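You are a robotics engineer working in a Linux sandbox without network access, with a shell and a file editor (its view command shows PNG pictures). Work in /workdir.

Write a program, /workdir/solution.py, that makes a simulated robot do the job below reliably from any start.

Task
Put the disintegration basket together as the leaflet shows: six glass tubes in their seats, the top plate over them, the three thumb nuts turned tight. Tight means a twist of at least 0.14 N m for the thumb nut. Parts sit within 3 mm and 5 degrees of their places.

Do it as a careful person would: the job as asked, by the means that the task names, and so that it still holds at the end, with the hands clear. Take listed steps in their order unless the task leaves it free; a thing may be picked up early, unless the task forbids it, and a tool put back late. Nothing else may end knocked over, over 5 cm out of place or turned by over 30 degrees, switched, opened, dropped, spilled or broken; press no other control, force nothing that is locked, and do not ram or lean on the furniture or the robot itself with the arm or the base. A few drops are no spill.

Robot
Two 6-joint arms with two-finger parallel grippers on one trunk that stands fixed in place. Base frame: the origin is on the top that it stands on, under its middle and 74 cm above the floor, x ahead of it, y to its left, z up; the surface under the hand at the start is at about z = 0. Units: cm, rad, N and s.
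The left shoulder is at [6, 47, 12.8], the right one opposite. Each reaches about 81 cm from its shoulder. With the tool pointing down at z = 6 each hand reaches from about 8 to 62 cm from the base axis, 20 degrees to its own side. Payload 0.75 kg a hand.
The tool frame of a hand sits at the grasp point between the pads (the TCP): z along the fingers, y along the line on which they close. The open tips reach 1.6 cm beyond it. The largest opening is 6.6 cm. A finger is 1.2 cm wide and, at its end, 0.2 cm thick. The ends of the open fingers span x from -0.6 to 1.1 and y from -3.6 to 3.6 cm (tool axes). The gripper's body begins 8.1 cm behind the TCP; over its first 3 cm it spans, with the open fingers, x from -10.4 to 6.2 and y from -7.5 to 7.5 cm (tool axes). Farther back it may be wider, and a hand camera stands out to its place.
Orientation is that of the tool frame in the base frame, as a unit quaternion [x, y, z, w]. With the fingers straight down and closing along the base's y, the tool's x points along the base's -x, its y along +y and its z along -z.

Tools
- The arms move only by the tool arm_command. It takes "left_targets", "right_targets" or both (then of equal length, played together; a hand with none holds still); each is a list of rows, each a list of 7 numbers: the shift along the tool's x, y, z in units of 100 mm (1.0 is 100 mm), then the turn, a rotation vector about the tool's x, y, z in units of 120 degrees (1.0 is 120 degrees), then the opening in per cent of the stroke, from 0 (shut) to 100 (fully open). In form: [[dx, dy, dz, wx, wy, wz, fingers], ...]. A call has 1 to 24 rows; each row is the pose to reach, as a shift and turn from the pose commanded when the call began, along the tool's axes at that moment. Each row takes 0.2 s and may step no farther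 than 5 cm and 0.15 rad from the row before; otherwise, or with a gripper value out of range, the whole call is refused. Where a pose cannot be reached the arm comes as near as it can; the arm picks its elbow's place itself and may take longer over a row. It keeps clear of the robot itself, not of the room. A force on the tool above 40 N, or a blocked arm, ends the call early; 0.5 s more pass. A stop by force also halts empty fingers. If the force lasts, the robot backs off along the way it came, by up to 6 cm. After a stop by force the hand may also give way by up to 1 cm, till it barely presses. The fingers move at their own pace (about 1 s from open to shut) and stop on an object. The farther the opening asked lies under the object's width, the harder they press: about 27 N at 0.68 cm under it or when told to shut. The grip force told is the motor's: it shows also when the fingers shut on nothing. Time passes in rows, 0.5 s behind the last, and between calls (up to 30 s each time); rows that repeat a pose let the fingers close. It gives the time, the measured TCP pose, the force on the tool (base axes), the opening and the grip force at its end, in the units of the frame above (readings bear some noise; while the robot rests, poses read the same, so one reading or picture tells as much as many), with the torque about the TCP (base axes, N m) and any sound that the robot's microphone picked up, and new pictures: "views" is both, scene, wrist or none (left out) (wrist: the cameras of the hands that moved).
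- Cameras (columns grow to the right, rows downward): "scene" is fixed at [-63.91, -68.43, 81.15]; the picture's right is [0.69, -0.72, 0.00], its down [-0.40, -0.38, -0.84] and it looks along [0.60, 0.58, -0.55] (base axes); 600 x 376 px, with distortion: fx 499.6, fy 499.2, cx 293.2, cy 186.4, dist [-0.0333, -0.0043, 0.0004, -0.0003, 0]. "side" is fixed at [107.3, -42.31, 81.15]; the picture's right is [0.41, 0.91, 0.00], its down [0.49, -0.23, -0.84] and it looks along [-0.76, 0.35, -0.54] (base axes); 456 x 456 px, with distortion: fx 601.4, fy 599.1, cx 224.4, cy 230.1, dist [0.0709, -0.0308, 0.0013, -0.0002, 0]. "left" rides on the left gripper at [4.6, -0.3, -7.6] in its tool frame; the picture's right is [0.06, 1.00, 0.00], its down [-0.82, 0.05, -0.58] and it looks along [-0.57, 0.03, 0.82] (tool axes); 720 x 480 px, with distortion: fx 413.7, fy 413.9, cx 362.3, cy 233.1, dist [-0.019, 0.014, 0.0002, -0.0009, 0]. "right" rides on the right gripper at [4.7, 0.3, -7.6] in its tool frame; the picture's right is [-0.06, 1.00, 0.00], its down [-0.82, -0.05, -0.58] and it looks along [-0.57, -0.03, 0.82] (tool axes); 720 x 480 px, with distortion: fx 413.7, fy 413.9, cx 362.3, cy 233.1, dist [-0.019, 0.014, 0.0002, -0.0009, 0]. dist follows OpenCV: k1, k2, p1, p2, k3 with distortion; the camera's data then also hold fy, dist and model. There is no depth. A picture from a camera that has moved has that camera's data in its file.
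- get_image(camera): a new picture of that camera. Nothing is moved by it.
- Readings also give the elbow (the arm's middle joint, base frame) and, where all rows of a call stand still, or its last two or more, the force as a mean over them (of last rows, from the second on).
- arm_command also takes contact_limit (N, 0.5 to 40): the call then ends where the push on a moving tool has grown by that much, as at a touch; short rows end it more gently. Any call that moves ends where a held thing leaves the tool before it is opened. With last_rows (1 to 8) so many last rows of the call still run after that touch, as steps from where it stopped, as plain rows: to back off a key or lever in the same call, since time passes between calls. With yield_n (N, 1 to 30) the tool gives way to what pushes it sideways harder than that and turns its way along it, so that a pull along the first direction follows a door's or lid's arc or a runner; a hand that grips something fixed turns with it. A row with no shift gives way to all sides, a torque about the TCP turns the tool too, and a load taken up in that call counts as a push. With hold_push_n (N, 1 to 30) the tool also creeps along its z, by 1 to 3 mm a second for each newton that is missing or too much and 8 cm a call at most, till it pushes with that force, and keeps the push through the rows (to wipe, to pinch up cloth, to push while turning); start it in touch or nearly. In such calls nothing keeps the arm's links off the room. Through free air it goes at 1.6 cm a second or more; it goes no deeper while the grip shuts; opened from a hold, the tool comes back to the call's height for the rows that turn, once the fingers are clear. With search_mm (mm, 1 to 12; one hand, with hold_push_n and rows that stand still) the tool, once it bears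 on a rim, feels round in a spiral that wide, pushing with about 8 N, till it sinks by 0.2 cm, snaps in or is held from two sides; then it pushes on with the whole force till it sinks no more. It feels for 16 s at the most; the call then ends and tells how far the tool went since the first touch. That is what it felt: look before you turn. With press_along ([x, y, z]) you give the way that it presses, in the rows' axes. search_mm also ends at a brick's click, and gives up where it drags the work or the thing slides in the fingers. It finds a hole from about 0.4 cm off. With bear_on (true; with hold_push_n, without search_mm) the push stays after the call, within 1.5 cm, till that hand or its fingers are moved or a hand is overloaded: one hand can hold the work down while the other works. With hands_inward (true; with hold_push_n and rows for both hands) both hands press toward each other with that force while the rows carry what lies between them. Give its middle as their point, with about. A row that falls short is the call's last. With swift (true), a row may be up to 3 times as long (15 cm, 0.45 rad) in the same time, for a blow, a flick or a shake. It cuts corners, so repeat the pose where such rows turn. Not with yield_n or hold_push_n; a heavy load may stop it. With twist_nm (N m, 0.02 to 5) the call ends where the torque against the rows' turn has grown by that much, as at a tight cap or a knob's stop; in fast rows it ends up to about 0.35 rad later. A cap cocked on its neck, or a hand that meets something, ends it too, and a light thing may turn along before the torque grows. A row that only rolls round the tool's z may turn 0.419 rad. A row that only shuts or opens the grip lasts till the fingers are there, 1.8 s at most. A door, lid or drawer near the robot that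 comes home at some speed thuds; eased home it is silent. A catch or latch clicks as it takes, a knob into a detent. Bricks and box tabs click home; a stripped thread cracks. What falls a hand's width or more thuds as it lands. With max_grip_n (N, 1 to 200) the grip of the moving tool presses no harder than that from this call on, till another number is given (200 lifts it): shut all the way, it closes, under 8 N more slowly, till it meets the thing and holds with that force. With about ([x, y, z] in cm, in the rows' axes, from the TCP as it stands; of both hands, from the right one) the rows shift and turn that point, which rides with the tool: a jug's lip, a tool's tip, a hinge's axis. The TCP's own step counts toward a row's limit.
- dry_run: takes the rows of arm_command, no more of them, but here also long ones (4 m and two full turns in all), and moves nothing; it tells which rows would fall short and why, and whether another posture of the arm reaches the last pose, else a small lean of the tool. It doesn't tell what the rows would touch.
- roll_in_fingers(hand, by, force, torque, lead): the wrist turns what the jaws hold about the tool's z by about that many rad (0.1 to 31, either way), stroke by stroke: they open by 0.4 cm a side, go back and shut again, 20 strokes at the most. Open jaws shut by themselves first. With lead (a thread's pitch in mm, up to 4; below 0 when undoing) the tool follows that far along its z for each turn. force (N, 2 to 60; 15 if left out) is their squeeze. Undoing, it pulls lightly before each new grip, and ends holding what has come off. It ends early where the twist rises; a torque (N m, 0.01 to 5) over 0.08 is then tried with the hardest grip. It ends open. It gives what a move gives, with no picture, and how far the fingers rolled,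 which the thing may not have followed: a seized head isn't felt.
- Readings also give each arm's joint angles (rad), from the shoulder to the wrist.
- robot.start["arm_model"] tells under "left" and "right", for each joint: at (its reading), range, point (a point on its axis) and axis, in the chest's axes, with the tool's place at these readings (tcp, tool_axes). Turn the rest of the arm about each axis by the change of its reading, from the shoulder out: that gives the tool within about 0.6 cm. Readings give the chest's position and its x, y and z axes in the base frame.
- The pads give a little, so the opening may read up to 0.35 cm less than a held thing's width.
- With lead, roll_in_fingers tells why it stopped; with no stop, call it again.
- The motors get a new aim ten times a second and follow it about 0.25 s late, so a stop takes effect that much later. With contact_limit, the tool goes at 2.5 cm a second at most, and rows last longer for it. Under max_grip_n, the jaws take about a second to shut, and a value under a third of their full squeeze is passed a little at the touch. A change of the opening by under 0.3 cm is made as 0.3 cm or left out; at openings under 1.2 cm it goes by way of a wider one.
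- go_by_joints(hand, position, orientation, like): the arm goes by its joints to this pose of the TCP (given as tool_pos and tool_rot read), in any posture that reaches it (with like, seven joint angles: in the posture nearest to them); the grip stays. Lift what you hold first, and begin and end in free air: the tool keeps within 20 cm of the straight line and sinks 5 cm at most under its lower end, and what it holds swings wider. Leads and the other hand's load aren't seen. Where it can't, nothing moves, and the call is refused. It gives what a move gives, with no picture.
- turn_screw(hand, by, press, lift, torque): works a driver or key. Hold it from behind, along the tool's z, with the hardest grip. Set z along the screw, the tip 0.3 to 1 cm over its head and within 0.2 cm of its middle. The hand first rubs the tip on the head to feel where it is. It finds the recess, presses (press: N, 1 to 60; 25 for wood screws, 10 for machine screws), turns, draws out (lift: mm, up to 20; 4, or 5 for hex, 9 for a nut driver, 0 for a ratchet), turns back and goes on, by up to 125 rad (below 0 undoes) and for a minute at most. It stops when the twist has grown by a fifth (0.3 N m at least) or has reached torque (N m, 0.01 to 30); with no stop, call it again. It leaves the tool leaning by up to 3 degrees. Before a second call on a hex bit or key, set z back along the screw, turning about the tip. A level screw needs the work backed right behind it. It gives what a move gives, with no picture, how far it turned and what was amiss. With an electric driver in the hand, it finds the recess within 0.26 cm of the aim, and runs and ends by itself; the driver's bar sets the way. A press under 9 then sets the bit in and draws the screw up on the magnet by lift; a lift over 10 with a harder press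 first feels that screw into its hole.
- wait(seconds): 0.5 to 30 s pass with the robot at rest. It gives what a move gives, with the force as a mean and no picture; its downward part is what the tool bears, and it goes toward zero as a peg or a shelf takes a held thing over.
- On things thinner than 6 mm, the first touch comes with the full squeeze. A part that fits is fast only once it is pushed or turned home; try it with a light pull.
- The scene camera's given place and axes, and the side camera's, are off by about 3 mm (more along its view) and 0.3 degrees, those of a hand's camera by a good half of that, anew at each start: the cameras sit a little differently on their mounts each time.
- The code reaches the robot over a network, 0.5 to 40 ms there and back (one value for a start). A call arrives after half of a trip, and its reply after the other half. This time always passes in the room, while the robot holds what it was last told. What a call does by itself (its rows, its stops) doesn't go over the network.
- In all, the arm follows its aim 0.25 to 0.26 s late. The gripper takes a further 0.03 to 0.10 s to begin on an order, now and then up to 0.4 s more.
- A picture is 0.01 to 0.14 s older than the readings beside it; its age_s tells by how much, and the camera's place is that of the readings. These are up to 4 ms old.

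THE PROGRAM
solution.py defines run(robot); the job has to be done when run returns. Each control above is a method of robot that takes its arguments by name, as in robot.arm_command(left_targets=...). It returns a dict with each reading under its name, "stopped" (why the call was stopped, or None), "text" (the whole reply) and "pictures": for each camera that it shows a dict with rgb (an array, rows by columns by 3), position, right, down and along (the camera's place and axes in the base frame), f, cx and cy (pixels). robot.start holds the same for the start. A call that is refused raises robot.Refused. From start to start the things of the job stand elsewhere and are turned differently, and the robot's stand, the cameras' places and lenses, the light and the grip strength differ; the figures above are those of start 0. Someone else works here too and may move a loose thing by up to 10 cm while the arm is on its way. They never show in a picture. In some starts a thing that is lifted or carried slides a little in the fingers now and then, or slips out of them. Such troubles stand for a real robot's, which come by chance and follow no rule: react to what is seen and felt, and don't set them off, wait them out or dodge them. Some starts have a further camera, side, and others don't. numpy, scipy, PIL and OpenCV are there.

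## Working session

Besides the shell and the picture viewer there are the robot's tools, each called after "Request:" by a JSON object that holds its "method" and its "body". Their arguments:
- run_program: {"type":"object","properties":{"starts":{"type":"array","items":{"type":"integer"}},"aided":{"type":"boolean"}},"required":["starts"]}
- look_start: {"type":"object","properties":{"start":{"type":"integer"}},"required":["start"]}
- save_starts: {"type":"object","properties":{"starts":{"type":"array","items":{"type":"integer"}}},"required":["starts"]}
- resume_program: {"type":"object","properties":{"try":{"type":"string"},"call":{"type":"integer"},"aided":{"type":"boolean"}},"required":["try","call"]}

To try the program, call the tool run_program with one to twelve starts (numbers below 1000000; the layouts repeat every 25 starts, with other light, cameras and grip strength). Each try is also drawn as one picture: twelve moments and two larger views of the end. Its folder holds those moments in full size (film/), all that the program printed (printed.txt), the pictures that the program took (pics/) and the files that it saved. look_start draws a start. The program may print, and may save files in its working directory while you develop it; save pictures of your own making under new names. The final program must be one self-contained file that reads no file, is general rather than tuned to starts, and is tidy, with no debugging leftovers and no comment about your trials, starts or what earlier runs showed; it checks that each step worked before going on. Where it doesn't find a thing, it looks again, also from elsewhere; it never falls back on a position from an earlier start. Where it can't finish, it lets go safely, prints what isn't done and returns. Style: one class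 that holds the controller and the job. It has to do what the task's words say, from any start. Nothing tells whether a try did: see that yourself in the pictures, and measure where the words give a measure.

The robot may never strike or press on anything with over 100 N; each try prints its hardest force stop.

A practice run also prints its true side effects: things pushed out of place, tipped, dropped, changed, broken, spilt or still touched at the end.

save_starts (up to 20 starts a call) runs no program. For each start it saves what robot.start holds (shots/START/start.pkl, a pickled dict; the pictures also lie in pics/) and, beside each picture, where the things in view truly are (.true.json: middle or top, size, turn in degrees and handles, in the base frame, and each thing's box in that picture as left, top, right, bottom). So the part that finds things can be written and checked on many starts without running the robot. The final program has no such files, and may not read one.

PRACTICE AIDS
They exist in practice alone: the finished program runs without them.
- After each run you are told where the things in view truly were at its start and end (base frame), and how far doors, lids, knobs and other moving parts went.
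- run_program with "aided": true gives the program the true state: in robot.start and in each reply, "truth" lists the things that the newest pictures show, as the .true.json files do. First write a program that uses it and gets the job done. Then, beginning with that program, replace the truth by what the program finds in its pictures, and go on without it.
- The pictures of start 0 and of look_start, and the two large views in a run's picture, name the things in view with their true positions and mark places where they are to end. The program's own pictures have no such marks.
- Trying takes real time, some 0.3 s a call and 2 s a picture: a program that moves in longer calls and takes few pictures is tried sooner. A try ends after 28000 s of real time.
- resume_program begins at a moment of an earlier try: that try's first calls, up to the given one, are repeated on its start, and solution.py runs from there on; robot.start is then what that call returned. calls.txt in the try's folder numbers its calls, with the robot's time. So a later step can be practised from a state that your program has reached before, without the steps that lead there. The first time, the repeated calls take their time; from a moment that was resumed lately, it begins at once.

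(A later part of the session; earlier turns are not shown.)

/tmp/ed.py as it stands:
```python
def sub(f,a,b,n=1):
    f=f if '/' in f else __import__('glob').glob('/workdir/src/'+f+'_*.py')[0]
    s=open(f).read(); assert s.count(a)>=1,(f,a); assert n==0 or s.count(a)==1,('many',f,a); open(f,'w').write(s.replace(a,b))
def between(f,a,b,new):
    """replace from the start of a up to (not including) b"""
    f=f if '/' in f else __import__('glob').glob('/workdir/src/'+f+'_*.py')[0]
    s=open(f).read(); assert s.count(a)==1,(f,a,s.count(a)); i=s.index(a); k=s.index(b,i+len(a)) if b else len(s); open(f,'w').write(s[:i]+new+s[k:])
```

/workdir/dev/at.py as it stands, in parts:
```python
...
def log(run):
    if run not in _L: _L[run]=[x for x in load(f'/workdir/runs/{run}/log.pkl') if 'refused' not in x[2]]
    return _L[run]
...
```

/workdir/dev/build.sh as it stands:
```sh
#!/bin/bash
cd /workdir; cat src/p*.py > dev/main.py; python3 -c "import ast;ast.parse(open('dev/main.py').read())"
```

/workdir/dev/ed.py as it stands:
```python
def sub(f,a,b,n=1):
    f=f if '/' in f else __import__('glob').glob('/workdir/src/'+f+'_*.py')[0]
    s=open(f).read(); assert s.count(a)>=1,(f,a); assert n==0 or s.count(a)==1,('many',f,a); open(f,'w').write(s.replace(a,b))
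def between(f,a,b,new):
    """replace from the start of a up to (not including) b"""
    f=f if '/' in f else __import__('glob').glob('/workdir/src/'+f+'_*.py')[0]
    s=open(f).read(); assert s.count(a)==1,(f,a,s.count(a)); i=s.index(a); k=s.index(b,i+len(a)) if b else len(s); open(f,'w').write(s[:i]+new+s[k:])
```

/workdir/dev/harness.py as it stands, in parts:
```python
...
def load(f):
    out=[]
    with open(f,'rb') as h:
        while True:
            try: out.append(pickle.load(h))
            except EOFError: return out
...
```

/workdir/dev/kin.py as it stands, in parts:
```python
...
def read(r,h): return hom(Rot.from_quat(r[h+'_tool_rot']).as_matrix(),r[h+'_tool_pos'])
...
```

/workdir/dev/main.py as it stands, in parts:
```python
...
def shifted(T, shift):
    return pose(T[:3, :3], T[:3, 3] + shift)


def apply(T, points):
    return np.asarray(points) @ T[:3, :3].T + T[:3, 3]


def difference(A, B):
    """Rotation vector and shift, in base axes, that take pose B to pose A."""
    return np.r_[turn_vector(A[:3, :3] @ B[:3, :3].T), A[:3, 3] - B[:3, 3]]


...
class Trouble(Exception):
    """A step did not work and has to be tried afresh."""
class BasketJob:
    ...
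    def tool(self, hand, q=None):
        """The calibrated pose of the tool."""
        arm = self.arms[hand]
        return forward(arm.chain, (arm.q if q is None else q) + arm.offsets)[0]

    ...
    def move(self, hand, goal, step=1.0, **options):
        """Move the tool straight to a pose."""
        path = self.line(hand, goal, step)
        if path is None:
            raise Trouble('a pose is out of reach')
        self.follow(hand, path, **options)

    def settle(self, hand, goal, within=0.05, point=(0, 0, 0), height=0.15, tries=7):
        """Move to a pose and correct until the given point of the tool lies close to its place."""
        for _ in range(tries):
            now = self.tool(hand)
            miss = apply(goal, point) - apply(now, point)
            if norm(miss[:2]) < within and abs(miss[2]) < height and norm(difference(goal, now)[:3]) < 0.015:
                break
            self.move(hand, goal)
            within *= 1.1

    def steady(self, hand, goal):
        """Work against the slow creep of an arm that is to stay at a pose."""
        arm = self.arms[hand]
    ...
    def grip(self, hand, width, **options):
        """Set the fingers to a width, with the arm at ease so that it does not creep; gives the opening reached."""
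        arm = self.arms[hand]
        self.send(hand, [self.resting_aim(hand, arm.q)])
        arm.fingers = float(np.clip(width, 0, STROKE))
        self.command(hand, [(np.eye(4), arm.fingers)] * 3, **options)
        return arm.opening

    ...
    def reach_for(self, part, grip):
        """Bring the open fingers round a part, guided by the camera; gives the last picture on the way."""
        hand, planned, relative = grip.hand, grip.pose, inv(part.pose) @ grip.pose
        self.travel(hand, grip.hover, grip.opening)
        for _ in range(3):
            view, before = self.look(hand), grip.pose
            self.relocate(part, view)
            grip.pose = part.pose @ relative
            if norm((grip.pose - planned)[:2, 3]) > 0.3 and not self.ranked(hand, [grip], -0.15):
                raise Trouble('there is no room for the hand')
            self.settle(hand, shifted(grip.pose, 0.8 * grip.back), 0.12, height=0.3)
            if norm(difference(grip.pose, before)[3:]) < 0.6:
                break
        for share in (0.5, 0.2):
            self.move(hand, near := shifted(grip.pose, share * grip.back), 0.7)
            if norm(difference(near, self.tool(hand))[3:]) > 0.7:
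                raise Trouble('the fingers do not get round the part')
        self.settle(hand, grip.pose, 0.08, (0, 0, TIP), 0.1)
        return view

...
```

```bash
cd /workdir/dev; python3 - <<'E'
from ed import *
sub('p7','''        for share in (0.5, 0.2):
            self.move(hand, near := shifted(grip.pose, share * grip.back), 0.7)
            if norm(difference(near, self.tool(hand))[3:]) > 0.7:
                raise Trouble('the fingers do not get round the part')
''','''        self.move(hand, near := shifted(grip.pose, 0.2 * grip.back), 0.7)
        if norm(difference(near, self.tool(hand))[3:]) > 0.75:
            raise Trouble(f'the fingers do not get round the {part.kind}')
''')
sub('p5','''            if norm(miss[:2]) < within and abs(miss[2]) < height and norm(difference(goal, now)[:3]) < 0.015:
                break
            self.move(hand, goal)
            within *= 1.1
''','''            if norm(miss[:2]) < within and abs(miss[2]) < height and norm(difference(goal, now)[:3]) < 0.015:
                return
            self.move(hand, goal)
            within *= 1.1
        if norm(apply(goal, point) - apply(self.tool(hand), point)) > 0.7:
            raise Trouble('the hand does not get to its place')
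''')
E
./build.sh; grep -n "#" main.py | cut -c1-170; python3 -m pyflakes main.py 2>&1 | head; python3 - <<'E'
import ast,re
s=open('/workdir/dev/main.py').read(); t=ast.parse(s)
names=[n.name for n in ast.walk(t) if isinstance(n,(ast.FunctionDef,ast.ClassDef))]
for n in t.body:
    if isinstance(n,ast.Assign): names+=[x.id for a in n.targets for x in ast.walk(a) if isinstance(x,ast.Name)]
print('unused',[n for n in names if len(re.findall(r'\b'+n+r'\b',s))<2])
print('lines',s.count('\n'),'longest',max(map(len,s.split('\n'))),[i+1 for i,l in enumerate(s.split('\n')) if len(l)>140])
print([w for w in ('truth','open(','pickle','print(','start ') if w in s], re.findall(r'.*print\(.*',s))
E
```

```text
21:# The parts. Frame and top plate share their pattern; z counts from a part's underside.
33:# The arms' servos, per joint: half the friction dead band, and the sag per N m of gravity load.
41:# ---------------------------------------------------------------------------------- geometry
124:# -------------------------------------------------------------------------------- kinematics
204:# ------------------------------------------------------------------------------------- space
205:# A solid is a row: the inverse of its pose (12 numbers), its half sizes, and 1 if it is round about z.
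246:# The hand in tool axes. A finger is a row of sections (z, least and most x, inner and outer y).
322:# ---------------------------------------------------------------------------------- pictures
411:# ------------------------------------------------------------------------------- edge models
412:# An edge model is an array with a row per point: position, outward normal, tangent, polarity
413:# (1: brighter outside, 2: greener outside, 3: either; negative: inside; 0: any change) and the number of its group.
575:# ------------------------------------------------------------------------------ edge fitting
719:# ----------------------------------------------------------------------------- finding things
1020:# -------------------------------------------------------------------------------------- grips
1021:# A grip holds the tool's pose, the way back from it to where the hand waits, the opening, and a cost.
1074:# ------------------------------------------------------------------------------------ the job
1114:    # ------------------------------------------------------------------------------ the arms
1339:    # ------------------------------------------------------------------------- keeping clear
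1452:    # -------------------------------------------------------------------------------- looking
1490:    # --------------------------------------------------------------------------- calibration
1565:    # ------------------------------------------------------------------- where the parts are
1680:    # ------------------------------------------------------------------------------ handling
1913:    # ----------------------------------------------------------------------------- the steps
python3.13: No module named pyflakes
unused ['run', '__init__', 'LEVEL']
lines 2248 longest 145 [310, 1881]
['print(', 'start '] ["                print('Looking again:', trouble)", "        print('Not done: ' + ', '.join(undone) if undone else 'The basket is put together.')"]
```

```bash
cd /workdir/dev; sed -n 1,36p harness.py; sed -n '310p;1881p' main.py; grep -n "LEVEL" ../src/*.py; python3 - <<'E'
from at import *
L=load('/workdir/runs/045_start53/log.pkl')
for e in L[:6]: print(e[0],list(e[1]),[k for k in e[2]][-6:], {k:list(v) for k,v in e[2].get('pictures',{}).items()})
E
ls ../runs/045_start53/pics | head -12
```

```text
import pickle, time, os
import numpy as np
class Proxy:
    """logs every call; pictures are not kept (they lie in pics/)"""
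    def __init__(s,robot,name='log.pkl'):
        s.r=robot; s.start=robot.start; s.Refused=robot.Refused; s.n=0; s.f=open(name,'wb'); s.truth=robot.start.get('truth'); s.t0=time.time(); s.clock=0; s.recent=[]
        s.put(('start',{},s.slim(robot.start)))
    def slim(s,r):
        r=dict(r)
        if 'pictures' in r: r['pictures']={c:{k:v for k,v in p.items() if k!='rgb'} for c,p in r['pictures'].items()}
        return r
    def put(s,x): pickle.dump(x,s.f); s.f.flush()
    def __getattr__(s,name):
        def call(**k):
            try: r=getattr(s.r,name)(**k)
            except s.Refused as e:
                s.put((name,k,dict(refused=str(e)))); raise
            s.recent=s.recent[-5:]+[(k,s.slim(r))]; s.n+=1; s.put((name,k,s.slim(r))); s.clock=r.get('clock',s.clock)
            if r.get('truth'): s.truth=r['truth']
            return r
        return call
def load(f):
    out=[]
    with open(f,'rb') as h:
        while True:
            try: out.append(pickle.load(h))
            except EOFError: return out
def slimview(v):
    import copy
    v=copy.copy(v)
    for a in ('layers','free','slopes'):
        if hasattr(v,a): delattr(v,a)
    return v
def save(j,R,tag,**extra):
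    d={k:v for k,v in j.__dict__.items() if k!='robot'}
    pickle.dump((d,extra),open(f'ck_{tag}.pkl','wb')); print('checkpoint',tag,'call',R.n)
    solids = [cylinder(T, DISC_R, 0, FRAME_TOP)] + [cylinder(P, *post) for P in posts for post in ((POST_R, 0, SHOULDER), (STUD_R, 0, POST_TOP))]
                basket.pose @ flat_pose(*polar(a, POST_RING, POST_TOP), a), depth, np.pi / 2 + np.radians([0, 25, 155, 180, 205, 335]), [2.4])]
../src/p3_vision.py:304:LEVEL = np.array([0.003, 0.003, 0.2, 5, 5, 0.05])
start [] ['right_elbow', 'chest position', 'chest axes', 'truth', 'pictures', 'arm_model'] {'scene': ['position', 'right', 'down', 'along', 'f', 'cx', 'cy', 'fy', 'dist', 'model', 'age_s'], 'right': ['position', 'right', 'down', 'along', 'f', 'cx', 'cy', 'fy', 'dist', 'model', 'age_s'], 'left': ['position', 'right', 'down', 'along', 'f', 'cx', 'cy', 'fy', 'dist', 'model', 'age_s'], 'side': ['position', 'right', 'down', 'along', 'f', 'cx', 'cy', 'fy', 'dist', 'model', 'age_s']}
arm_command ['left_targets'] ['right_elbow', "left joints allow a turn about the tool's z of", 'chest position', 'chest axes', 'truth', 'pictures'] {}
go_by_joints ['hand', 'position', 'orientation', 'like'] ['right_joint angles', 'right_elbow', 'chest position', 'chest axes', 'truth', 'pictures'] {}
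arm_command ['right_targets'] ['right_elbow', "right joints allow a turn about the tool's z of", 'chest position', 'chest axes', 'truth', 'pictures'] {}
go_by_joints ['hand', 'position', 'orientation', 'like'] ['right_joint angles', 'right_elbow', 'chest position', 'chest axes', 'truth', 'pictures'] {}
arm_command ['left_targets'] ['right_elbow', "left joints allow a turn about the tool's z of", 'chest position', 'chest axes', 'truth', 'pictures'] {}
000_left.json
000_left.png
000_right.json
000_right.png
000_scene.json
000_scene.png
000_side.json
000_side.png
007_left.json
007_left.png
010_left.json
010_left.png
```

```bash
cd /workdir; ls; wc -l src/*.py; grep -n "LEVEL" src/*.py; awk 'length>140{print FILENAME": "FNR": "length}' src/*.py
```

```text
bak
dev
pics
runs
shots
solution.py
src
start0
v
   202 src/p1_geometry.py
   118 src/p2_space.py
   396 src/p3_vision.py
   301 src/p4_finding.py
    54 src/p4z_grips.py
   380 src/p5_control.py
   227 src/p6_seeing.py
   233 src/p7_handling.py
   337 src/p8_job.py
  2248 total
src/p3_vision.py:304:LEVEL = np.array([0.003, 0.003, 0.2, 5, 5, 0.05])
src/p2_space.py: 108: 145
src/p7_handling.py: 203: 143
```

```bash
cd /workdir; sed -n 298,310p src/p3_vision.py; sed -n 100,112p src/p2_space.py; sed -n 195,208p src/p7_handling.py; diff -r bak/src_ctx12b src
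```

```text
    pixels, normals = edges_in_picture(view, M, E)
    seen = sample(view.free, pixels, 0) > 0.5
    return M, E[seen], pixels[seen], normals[seen]


FREE = np.array([0.2, 0.2, 0.2, 5, 5, 5])
LEVEL = np.array([0.003, 0.003, 0.2, 5, 5, 0.05])


def fit_model(views, T, model, reaches=(6, 4, 3, 2, 2), slack=FREE):
    """Fit an edge model to the views, starting at pose T.

    slack is how far the pose may plausibly lie from T: turns about and shifts along its own axes.
    T = part.pose
    if part.kind == 'tube':
        return [cylinder(T, TUBE_R, 0, TUBE_L)]
    if part.kind == 'nut':
        return [cylinder(T, NUT_R, 0, NUT_H)]
    if part.kind == 'plate':
        return [cylinder(T, DISC_R, 0, PLATE_TOP), cylinder(T, STEM_R, 0, STEM_TOP)]
    posts = [T @ pose(None, polar(a, POST_RING)) for a in POST_ANGLES]
    solids = [cylinder(T, DISC_R, 0, FRAME_TOP)] + [cylinder(P, *post) for P in posts for post in ((POST_R, 0, SHOULDER), (STUD_R, 0, POST_TOP))]
    solids += [cylinder(seat_pose(part, seat), TUBE_R, 0, TUBE_L) for seat in part.filled]
    solids += [cylinder(stud_pose(part, stud), NUT_R, 0, NUT_H + 0.5 * (stud not in part.tight)) for stud in part.nuts]
    return solids + (part_solids(Record(kind='plate', pose=shifted(T, SHOULDER * Z))) if part.capped else [])


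        It is held by the plate's stem if that is on, or else by a post.
        """
        basket = self.basket
        if basket.capped:
            grips = upright_grips(shifted(basket.pose, (SHOULDER + STEM_TOP) * Z), 2.2, ALL_ROUND, [2.8], 0.1)
        else:
            grips = [grip for a in POST_ANGLES for depth in ([0.75] if basket.filled else [3.5]) for grip in upright_grips(
                basket.pose @ flat_pose(*polar(a, POST_RING, POST_TOP), a), depth, np.pi / 2 + np.radians([0, 25, 155, 180, 205, 335]), [2.4])]
        grips = sorted((grip for hand in HANDS for grip in self.ranked(hand, grips)), key=lambda grip: grip.cost)
        for goal, grip in itertools.product(goals, grips):
            path = self.line(grip.hand, goal @ inv(basket.pose) @ grip.pose, start=grip.q)
            if (path and abs(path[-1][5]) < 2.8 and self.room(grip.hand, path, hand_points(2.8), self.obstacles(grip.hand, basket)) > 0.3
                    and self.route(grip.hand, grip.hover) is not None):
diff -r bak/src_ctx12b/p4_finding.py src/p4_finding.py
272a273,288
> def fit_nut_on_basket(view, basket, stud):
>     """The fit of a nut near this stud that the tube mouths round it bear out best, with the basket's pose that goes with it."""
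>     seated, shifts, fits = stud_pose(basket, stud), square_grid(2.4, 0.05), []
>     starts = [shifted(seated, height * Z) for height in (0.05, 0.4)]
>     merits = np.array([slide_model([view], T, nut_edges, shifts) for T in starts])
>     for _ in range(4):
>         k, n = np.unravel_index(merits.argmax(), merits.shape)
>         fit = fit_model([view], shifted(starts[k], shifts[n]), nut_edges, slack=(0.01, 0.01, 0.001, 0.3, 0.3, 0.3))
>         poses = [flat_pose(*fit.pose[:2, 3], seated[2, 3], yaw) @ shifted(basket.pose, -seated[:3, 3])
>                  for yaw in np.radians(np.arange(-30, 31, 2))]
>         rings = [slide_model([view], T, lambda eye: green_rings(eye, basket), square_grid(0.16, 0.08)).max() for T in poses]
>         fits.append(Record(pose=fit.pose, basket=poses[np.argmax(rings)], merit=merits[k, n] + fit.score + max(rings)))
>         merits[:, norm(shifts - shifts[n], axis=1) < 0.4] = -1
>     return max(fits, key=lambda fit: fit.merit)
> 
> 
diff -r bak/src_ctx12b/p5_control.py src/p5_control.py
160c160,161
<             arm.aim, arm.in_step = arm.q.copy(), False
---
>             for halted in self.arms.values():
>                 halted.aim, halted.in_step = halted.q.copy(), False
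190c191
<                 break
---
>                 return
192a194,195
>         if norm(apply(goal, point) - apply(self.tool(hand), point)) > 0.7:
>             raise Trouble('the hand does not get to its place')
diff -r bak/src_ctx12b/p7_handling.py src/p7_handling.py
50c50,52
<         self.move(hand, shifted(grip.pose, 0.2 * grip.back), 0.7)
---
>         self.move(hand, near := shifted(grip.pose, 0.2 * grip.back), 0.7)
>         if norm(difference(near, self.tool(hand))[3:]) > 0.75:
>             raise Trouble(f'the fingers do not get round the {part.kind}')
diff -r bak/src_ctx12b/p8_job.py src/p8_job.py
162,166c162,163
<         basket, view = self.basket, self.look(hand)
<         seated = stud_pose(basket, stud)
<         fit = locate(view, [shifted(seated, height * Z) for height in (0.05, 0.4)], nut_edges,
<                      square_grid(1.5, 0.05), (0.01, 0.01, 0.001, 0.3, 0.3, 0.3))
<         if fit.score < 0.7:
---
>         fit = fit_nut_on_basket(self.look(hand), self.basket, stud)
>         if fit.merit < 1.68:
168,171c165,166
<         poses = [flat_pose(*fit.pose[:2, 3], seated[2, 3], yaw) @ shifted(basket.pose, -seated[:3, 3])
<                  for yaw in np.radians(np.arange(-30, 31, 2))]
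<         basket.pose = max(poses, key=lambda T: slide_model([view], T, lambda eye: green_rings(eye, basket), square_grid(0.16, 0.08)).max())
<         return (fit.pose - seated)[2, 3]
---
>         self.basket.pose = fit.basket
>         return (fit.pose - stud_pose(self.basket, stud))[2, 3]
```

```bash
cd /workdir; cat src/p5_control.py
```

```text
# ------------------------------------------------------------------------------------ the job

CLEAR_Z = 9.3
UNEXPLORED = [block(pose(), (-12, -44, 0), (38, 44, 10))]
SURVEY = ((20, 3, 0), (26, 13, 0), (29, 25, 0), (27, 38, 0), (18, 24, 1.4), (15, 33, 0), (2, 32, 0), (0, 21, 0), (12, 14, 0))
SLACK = {'tube': (0.02, 0.02, 0.001, 0.3, 0.3, 0.1), 'nut': (0.01, 0.01, 0.001, 0.3, 0.3, 0.03),
         'plate': (0.05, 0.05, 0.2, 1, 1, 0.3), 'basket': (0.003, 0.003, 0.2, 1, 1, 0.2)}


def other_hand(hand):
    return HANDS[1 - HANDS.index(hand)]


class Trouble(Exception):
    """A step did not work and has to be tried afresh."""


class BasketJob:
    """The controller of both arms, and the job."""

    def __init__(self, robot):
        self.robot = robot
        start = robot.start
        self.arms = {}
        for hand in HANDS:
            chain = make_chain(start['arm_model'][hand], np.array(start['chest position']))
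            seen = make_view(start['pictures'][hand] if hand in start['pictures']
                             else robot.get_image(camera=hand)['pictures'][hand])
            self.arms[hand] = Record(
                chain=chain, q=chain.at.copy(), bias=np.zeros(6), fingers=STROKE, load=None, in_step=False, barred=[],
                given_mount=inv(chain.tool) @ seen.pose, offsets=np.zeros(6), mount_error=np.zeros(6), tip_seen=None)
        self.note(start)
        for arm in self.arms.values():
            arm.aim = arm.q - SAG * gravity_load(arm.chain, arm.q)
        self.random = np.random.default_rng(0)
        self.basket, self.surveys, self.setbacks = None, 0, 0
        self.parts, self.boards, self.doubtful, self.blanks = [], [], [], []
        self.leaflet = leaflet_solids(flat_pose(30, 0, 0), 64)
        self.unexplored = UNEXPLORED

    # ------------------------------------------------------------------------------ the arms

    def note(self, reply):
        """Take the readings of a reply."""
        for hand, arm in self.arms.items():
            q = np.array(reply[hand + '_joint angles'])[JOINTS]
            T, axes, points = forward(arm.chain, q)
            J = jacobian(T, axes, points)[3:]
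            arm.q = q + J.T @ np.linalg.solve(J @ J.T + 100 * np.eye(3), reply[hand + '_tool_pos'] - T[:3, 3])
            arm.opening = reply[hand + '_opening']
            arm.force = np.array(reply[hand + '_contact_force'])
            arm.twist = -T[:3, 2] @ reply[hand + '_ft_torque']
        return reply

    def tool(self, hand, q=None):
        """The calibrated pose of the tool."""
        arm = self.arms[hand]
        return forward(arm.chain, (arm.q if q is None else q) + arm.offsets)[0]

    def mount(self, hand):
        """The calibrated pose of the hand's camera in the tool frame."""
        arm = self.arms[hand]
        return arm.given_mount @ nudge(arm.mount_error)

    def shoulder(self, hand):
        return self.arms[hand].chain.points[1]

    def outward(self, hand, point):
        """The heading from the arm's shoulder to the point."""
        return heading(np.asarray(point)[:2] - self.shoulder(hand)[:2])

    def nearer_hand(self, point):
        return min(HANDS, key=lambda hand: norm((point - self.shoulder(hand))[:2]))

    def solve(self, hand, T, seed=None, spare=0.1):
        """Joint readings at which the tool has the pose T, with spare angle to limits and stretched joints, or None."""
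        arm = self.arms[hand]
        q = posture(arm.chain, T) if seed is None else inverse(arm.chain, T, seed + arm.offsets)
        if q is None:
            return None
        q = q - arm.offsets
        if seed is None and any(np.abs(q - barred).max() < 0.3 for barred in arm.barred):
            return None
        low = np.maximum(arm.chain.limits[:, 0], (-9, -9, 0.2, -2.3, 0.2, -9))
        high = np.minimum(arm.chain.limits[:, 1], (9, 9, 9, 2.3, 9, 9))
        return q if (q > low + spare).all() and (q < high - spare).all() else None

    def line(self, hand, goal, step=1.0, start=None):
        """Joint readings along the straight way to goal, or None where the arm cannot follow it."""
        q = self.arms[hand].q if start is None else start
        begin = self.tool(hand, q)
        way = difference(goal, begin)
        count = int(max(norm(way[3:]) / step, norm(way[:3]) / 0.1)) + 1
        path = []
        for k in range(1, count + 1):
            ahead = self.solve(hand, blend(begin, goal, k / count), q, 0.0)
            if ahead is None or np.abs(ahead - q).max() > 0.6:
                return None
            path.append(q := ahead)
        return path

    def sweep(self, hand, start, goal, step=3.0):
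        """Joint readings along the straight way in joint space."""
        coarse = [self.tool(hand, start + s * (goal - start)) for s in np.linspace(0, 1, 7)]
        ways = np.array([difference(b, a) for a, b in zip(coarse, coarse[1:])])
        count = int(6 * max(norm(ways[:, 3:], axis=1).max() / step, norm(ways[:, :3], axis=1).max() / 0.125)) + 1
        return [start + (goal - start) * k / count for k in range(1, count + 1)]

    def resting_aim(self, hand, q):
        """The motors' aim that holds the arm at q with no friction at work."""
        arm = self.arms[hand]
        return q + arm.bias - SAG * gravity_load(arm.chain, q)

    def follow(self, hand, path, learn=True, **options):
        """Drive through a list of joint readings, leading each joint by its sag and friction."""
        arm = self.arms[hand]
        aims, q, aim = [], arm.q, arm.aim
        sense = np.zeros(6)
        for ahead in path:
            moving = np.abs(ahead - q) > 0.0007
            sense = np.where(moving, np.sign(ahead - q), sense)
            aim = np.where(sense != 0, self.resting_aim(hand, ahead) + sense * DEAD_BAND, aim)
            aims.append(aim)
            q = np.where(moving, ahead, q)
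        self.send(hand, aims + [aim], **options)
        if learn:
            arm.bias = np.clip(arm.bias + np.where(sense != 0, 0.6 * np.clip(path[-1] - arm.q, -0.03, 0.03), 0), -0.05, 0.05)

    def send(self, hand, aims, **options):
        """Send motor aims as rows of arm_command."""
        arm = self.arms[hand]
        begin = last = forward(arm.chain, arm.aim)[0]
        steps = []
        for aim in aims:
            goal = forward(arm.chain, aim)[0]
            way = difference(goal, last)
            count = int(max(norm(way[3:]) / 4.8, norm(way[:3]) / 0.145)) + 1
            steps += [blend(last, goal, k / count) for k in range(1, count + 1)]
            last = goal
        arm.aim = aims[-1]
        for first in range(0, len(steps), 24):
            moves = [inv(begin) @ T for T in steps[first:first + 24]]
            self.command(hand, [(M, arm.fingers) for M in moves], **options)
            begin = begin @ moves[-1]

    def command(self, hand, moves, **options):
        """One call of arm_command; each move is a pose in the tool frame and an opening."""
        arm = self.arms[hand]
        rows = [[*map(float, np.r_[M[:3, 3] / 10, turn_vector(M[:3, :3]) / np.radians(120), 100 * width / STROKE])]
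                for M, width in moves]
        try:
            reply = self.note(self.robot.arm_command(**{hand + '_targets': rows}, **options))
        except self.robot.Refused as refusal:
            reply = {'stopped': str(refusal), 'text': ''}
        if short := 'out of reach' in reply['text']:
            arm.barred.append(arm.q)
        if short or reply['stopped']:
            for halted in self.arms.values():
                halted.aim, halted.in_step = halted.q.copy(), False
            raise Trouble(reply['stopped'] or 'the arm does not get there')

    def jump(self, hand, q):
        """Go by joints to these readings; this also makes the motors' aim known exactly."""
        arm = self.arms[hand]
        aim = q - SAG * gravity_load(arm.chain, q) + np.sign(q - arm.q) * DEAD_BAND
        T = forward(arm.chain, aim)[0]
        try:
            reply = self.note(self.robot.go_by_joints(
                hand=hand, position=T[:3, 3].tolist(), orientation=Rotation.from_matrix(T[:3, :3]).as_quat().tolist(),
                like=np.insert(aim, 2, 0.0).tolist()))
        except self.robot.Refused:
            return
        arm.in_step = not reply['stopped']
        arm.aim, arm.bias = aim if arm.in_step else arm.q.copy(), np.zeros(6)

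    def move(self, hand, goal, step=1.0, **options):
        """Move the tool straight to a pose."""
        path = self.line(hand, goal, step)
        if path is None:
            raise Trouble('a pose is out of reach')
        self.follow(hand, path, **options)

    def settle(self, hand, goal, within=0.05, point=(0, 0, 0), height=0.15, tries=7):
        """Move to a pose and correct until the given point of the tool lies close to its place."""
        for _ in range(tries):
            now = self.tool(hand)
            miss = apply(goal, point) - apply(now, point)
            if norm(miss[:2]) < within and abs(miss[2]) < height and norm(difference(goal, now)[:3]) < 0.015:
                return
            self.move(hand, goal)
            within *= 1.1
        if norm(apply(goal, point) - apply(self.tool(hand), point)) > 0.7:
            raise Trouble('the hand does not get to its place')

    def steady(self, hand, goal):
        """Work against the slow creep of an arm that is to stay at a pose."""
        arm = self.arms[hand]
        q = self.solve(hand, goal, arm.q, 0.0)
        if q is not None and norm(difference(goal, self.tool(hand))[3:]) > 0.12:
            self.send(hand, [arm.aim + 0.7 * (q - arm.q)])

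    def joint_steps(self, hand, goal, point):
        """The steps of waist, shoulder, wrist and roll that bring a point of the tool, and its heading, to those of goal.

        Also gives how far the step of each joint takes the point.
        """
        arm = self.arms[hand]
        T, axes, points = forward(arm.chain, arm.q + arm.offsets)
        J = jacobian(T @ pose(None, point), axes, points)[2:] * (1, 1, 0, 0, 1, 1)
        steps = np.linalg.lstsq(J, difference(goal @ pose(None, point), T @ pose(None, point))[2:])[0]
        return steps, (J[1:] * steps).T

    def stir(self, hand, point):
        """Take a point of the tool round a small circle, keeping up its push."""
        aim, T = self.arms[hand].aim, self.tool(hand)
        circle = [polar(angle, 0.35 * min(1, angle / 4)) for angle in 0.8 * np.arange(1, 15)]
        self.send(hand, [aim + self.joint_steps(hand, shifted(T, off), point)[0] for off in circle] + [aim] * 2)

    def sink(self, hand, goal, point, depth):
        """Lower a point of the tool through its place in goal and on by depth; gives how far below that place it got.

        The point is lined up first. Then the shoulder alone moves, since each joint that moves adds scatter.
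        A part that comes down on a rim is stirred till it drops in.
        """
        arm = self.arms[hand]
        eased, stirs = False, 0
        for attempt in range(8):
            steps, ways = self.joint_steps(hand, goal, point)
            if norm(ways[0] + ways[4]) > 0.04 + 0.02 * eased + 0.008 * attempt or abs(steps[5] - steps[0]) > 0.008:
                self.follow(hand, [arm.q + steps * (1, 0, 0, 0, 1, 1)])
                eased = False
            elif eased:
                break
            else:
                self.send(hand, [np.where(SHOULDER_JOINT, arm.aim, self.resting_aim(hand, arm.q))] * 2)
                eased = True
        level, angle = apply(goal, point)[2], arm.q[1] + steps[1]
        for down in np.arange(0.3, depth + 0.5, 0.25):
            lower = np.where(SHOULDER_JOINT, angle - down * steps[1] / ways[1, 2], arm.q)
            self.send(hand, [np.where(SHOULDER_JOINT, self.resting_aim(hand, lower) + DEAD_BAND, arm.aim)] * 2)
            sunk = level - apply(self.tool(hand), point)[2]
            while sunk < min(down - 0.45, 0.43) and (stirs := stirs + 1) <= 3:
                self.stir(hand, point)
                sunk = level - apply(self.tool(hand), point)[2]
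            if sunk > depth - 0.1 or down - sunk > 0.45:
                break
        return sunk

    def grip(self, hand, width, **options):
        """Set the fingers to a width, with the arm at ease so that it does not creep; gives the opening reached."""
        arm = self.arms[hand]
        self.send(hand, [self.resting_aim(hand, arm.q)])
        arm.fingers = float(np.clip(width, 0, STROKE))
        self.command(hand, [(np.eye(4), arm.fingers)] * 3, **options)
        return arm.opening

    def roll(self, hand, angle, width, pace=0.41, rest=0, **options):
        """Set the fingers to a width, then turn the tool about its own z by the last joint alone."""
        arm = self.arms[hand]
        turns = np.linspace(0, angle, int(np.ceil(abs(angle) / pace)) + 1)
        seed = arm.aim + np.eye(6)[5] * angle * (arm.chain.axes[5] @ arm.chain.tool[:3, 2])
        arm.aim = inverse(arm.chain, forward(arm.chain, arm.aim)[0] @ flat_pose(0, 0, 0, angle), seed)
        arm.fingers = width
        self.command(hand, [(flat_pose(0, 0, 0, part), width) for part in [*turns] + [angle] * rest], **options)

    # ------------------------------------------------------------------------- keeping clear

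    def fixtures(self, margin=1.0):
        """What stands on the table other than the parts, with the margin that the robot keeps round the arms' bases."""
        bases = [flat_pose(*self.shoulder(hand)[:2], 0) for hand in HANDS]
        sizes = ((11 + margin, 0, 5), (10 + margin, 0, 9), (7.5, 0, 16))
        backs = [block(base, (-8.2, -8.2, 0), (-4, 8.2, 13.3)) for base in bases]
        return MAST + self.leaflet + backs + [cylinder(base, *size) for base in bases for size in sizes]

    def things(self, skip=None):
        """The solids of all that stands on the table, but for the part skip and what the hands hold."""
        left_out = [skip] + [arm.load for arm in self.arms.values()]
        parts = [part for part in self.parts if not any(part is other for other in left_out)]
        return self.fixtures() + self.boards + [solid for part in parts for solid in part_solids(part)]

    def obstacles(self, hand, skip=None):
        """The solids that this hand has to keep clear of."""
        other = self.arms[other_hand(hand)]
        return [TABLE] + self.unexplored + self.things(skip) + arm_solids(other.chain, other.q + other.offsets, other.opening)

    def skin(self, hand, opening=None):
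        """The points of the hand and of its load, in tool axes, with the room that each needs."""
        arm = self.arms[hand]
        points = hand_points(max(arm.opening, arm.fingers) if opening is None else opening)
        if arm.load is None:
            return points
        carried = apply(arm.load.held, PART_SKIN[arm.load.kind])
        return np.vstack([points, np.c_[carried, np.full(len(carried), 0.4)]])

    def room(self, hand, postures, skin, solids):
        """The least spare room that hand and forearm have in these postures."""
        arm = self.arms[hand]
        points, needs = [], []
        for q in postures:
            T, _, joints = forward(arm.chain, q + arm.offsets)
            points += [apply(T, skin[:, :3]), np.linspace(joints[2], joints[4], 8)]
            needs += [skin[:, 3], np.full(8, 5.0)]
        return (distances(np.vstack(points), solids) - np.concatenate(needs)).min()

    def route(self, hand, goal):
        """A clear way to the posture goal as a list of joint readings, or None.

        It leads over the tops of all parts where it can, since one may have been moved since it was seen.
        """
        start = self.arms[hand].q
        skin, solids = self.skin(hand), self.obstacles(hand)
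        ends = [min(0.5, self.room(hand, [q], skin, solids) - 0.1) for q in (start, goal)]
        far = norm(difference(self.tool(hand, goal), self.tool(hand)) * (6, 6, 6, 1, 1, 0)) > 4
        first, last = (far * max(0, CLEAR_Z + 0.7 - apply(self.tool(hand, q), skin[:, :3])[:, 2].min()) for q in (start, goal))

        def raised(q, height):
            T = self.tool(hand, q)
            inward = polar(self.outward(hand, T[:3, 3]), -1.0)
            tries = (self.solve(hand, shifted(T, height * (Z + back * inward)), q) for back in (0, 0.4, 0.8))
            return next((found for found in tries if found is not None), None) if height else q

        def exits(q):
            T = self.tool(hand, q)
            inward = polar(self.outward(hand, T[:3, 3]), -1.0)
            ways = itertools.product((-T[:3, 2], unit(Z + inward), unit(Z + 3 * inward), Z), (6, 11))
            return [found for way, length in ways if (found := self.solve(hand, shifted(T, length * way), q)) is not None]

        def clear(a, b):
            need = min([0.5] + ends[:1] * (a is start) + ends[1:] * (b is goal))
            return self.room(hand, self.sweep(hand, a, b, 1.5), skin, solids) >= need

        def detours():
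            for more in (0, 3, 7, 12):
                yield [raised(start, first + more), raised(goal, last + more)]
            for height in (0, 4, 8):
                yield from ([raised(start, height)], [raised(goal, height)], [raised(start, height), raised(goal, height)])
            home = self.home(hand)
            yield from ([raised(start, a), home, raised(goal, b)] for a in (first + 2, 0) for b in (last + 2, 0))
            for a, b in itertools.product([q for q in exits(start) if clear(start, q)], [q for q in exits(goal) if clear(q, goal)][:3]):
                yield from ([a, b], [a, home, b])
            for aside in np.random.default_rng(self.setbacks).normal(0, (0.3, 0.2, 0.2, 0.4, 0.2, 0.8), (30, 6)):
                middle = (start + goal + home) / 3 + aside
                yield [raised(start, 5), self.solve(hand, self.tool(hand, middle), middle), raised(goal, 5)]

        for vias in detours():
            stops = [start, *(via for via in vias if via is not start and via is not goal), goal]
            legs = list(zip(stops, stops[1:]))
            if all(via is not None for via in vias) and all(clear(a, b) for a, b in legs):
                return [q for a, b in legs for q in self.sweep(hand, a, b) + [b]][:-1]
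        return None

    def travel(self, hand, goal, opening=None):
        """Go to a posture round all that is known to stand in the way."""
        arm = self.arms[hand]
        if opening is not None:
            arm.fingers = opening
        path = None if goal is None else self.route(hand, goal)
        if path is None:
            raise Trouble('there is no clear way for the arm')
        self.follow(hand, path)
        if not arm.in_step and self.room(hand, [goal], self.skin(hand), self.obstacles(hand)) > 1.0:
            self.jump(hand, goal)

    def home(self, hand):
        """The posture in which the arm waits, high over its own side."""
        shoulder = self.shoulder(hand)
        way = -np.sign(shoulder[1]) * 0.75
        return self.solve(hand, pose(downward(way), (*(shoulder + polar(way, 19))[:2], 27)))

    def park(self, hand):
        if np.abs(self.arms[hand].q - self.home(hand)).max() > 0.15:
            self.travel(hand, self.home(hand))

    def effort(self, hand, q):
        """How far the posture is from the present one and from easy ones."""
        return (0.3 * norm(q - self.arms[hand].q) + 0.3 * abs(q[3]) + 0.15 * abs(q[5])
                + 3 * max(0.6 - q[2], 0) + 3 * max(0.7 - q[4], 0))
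```

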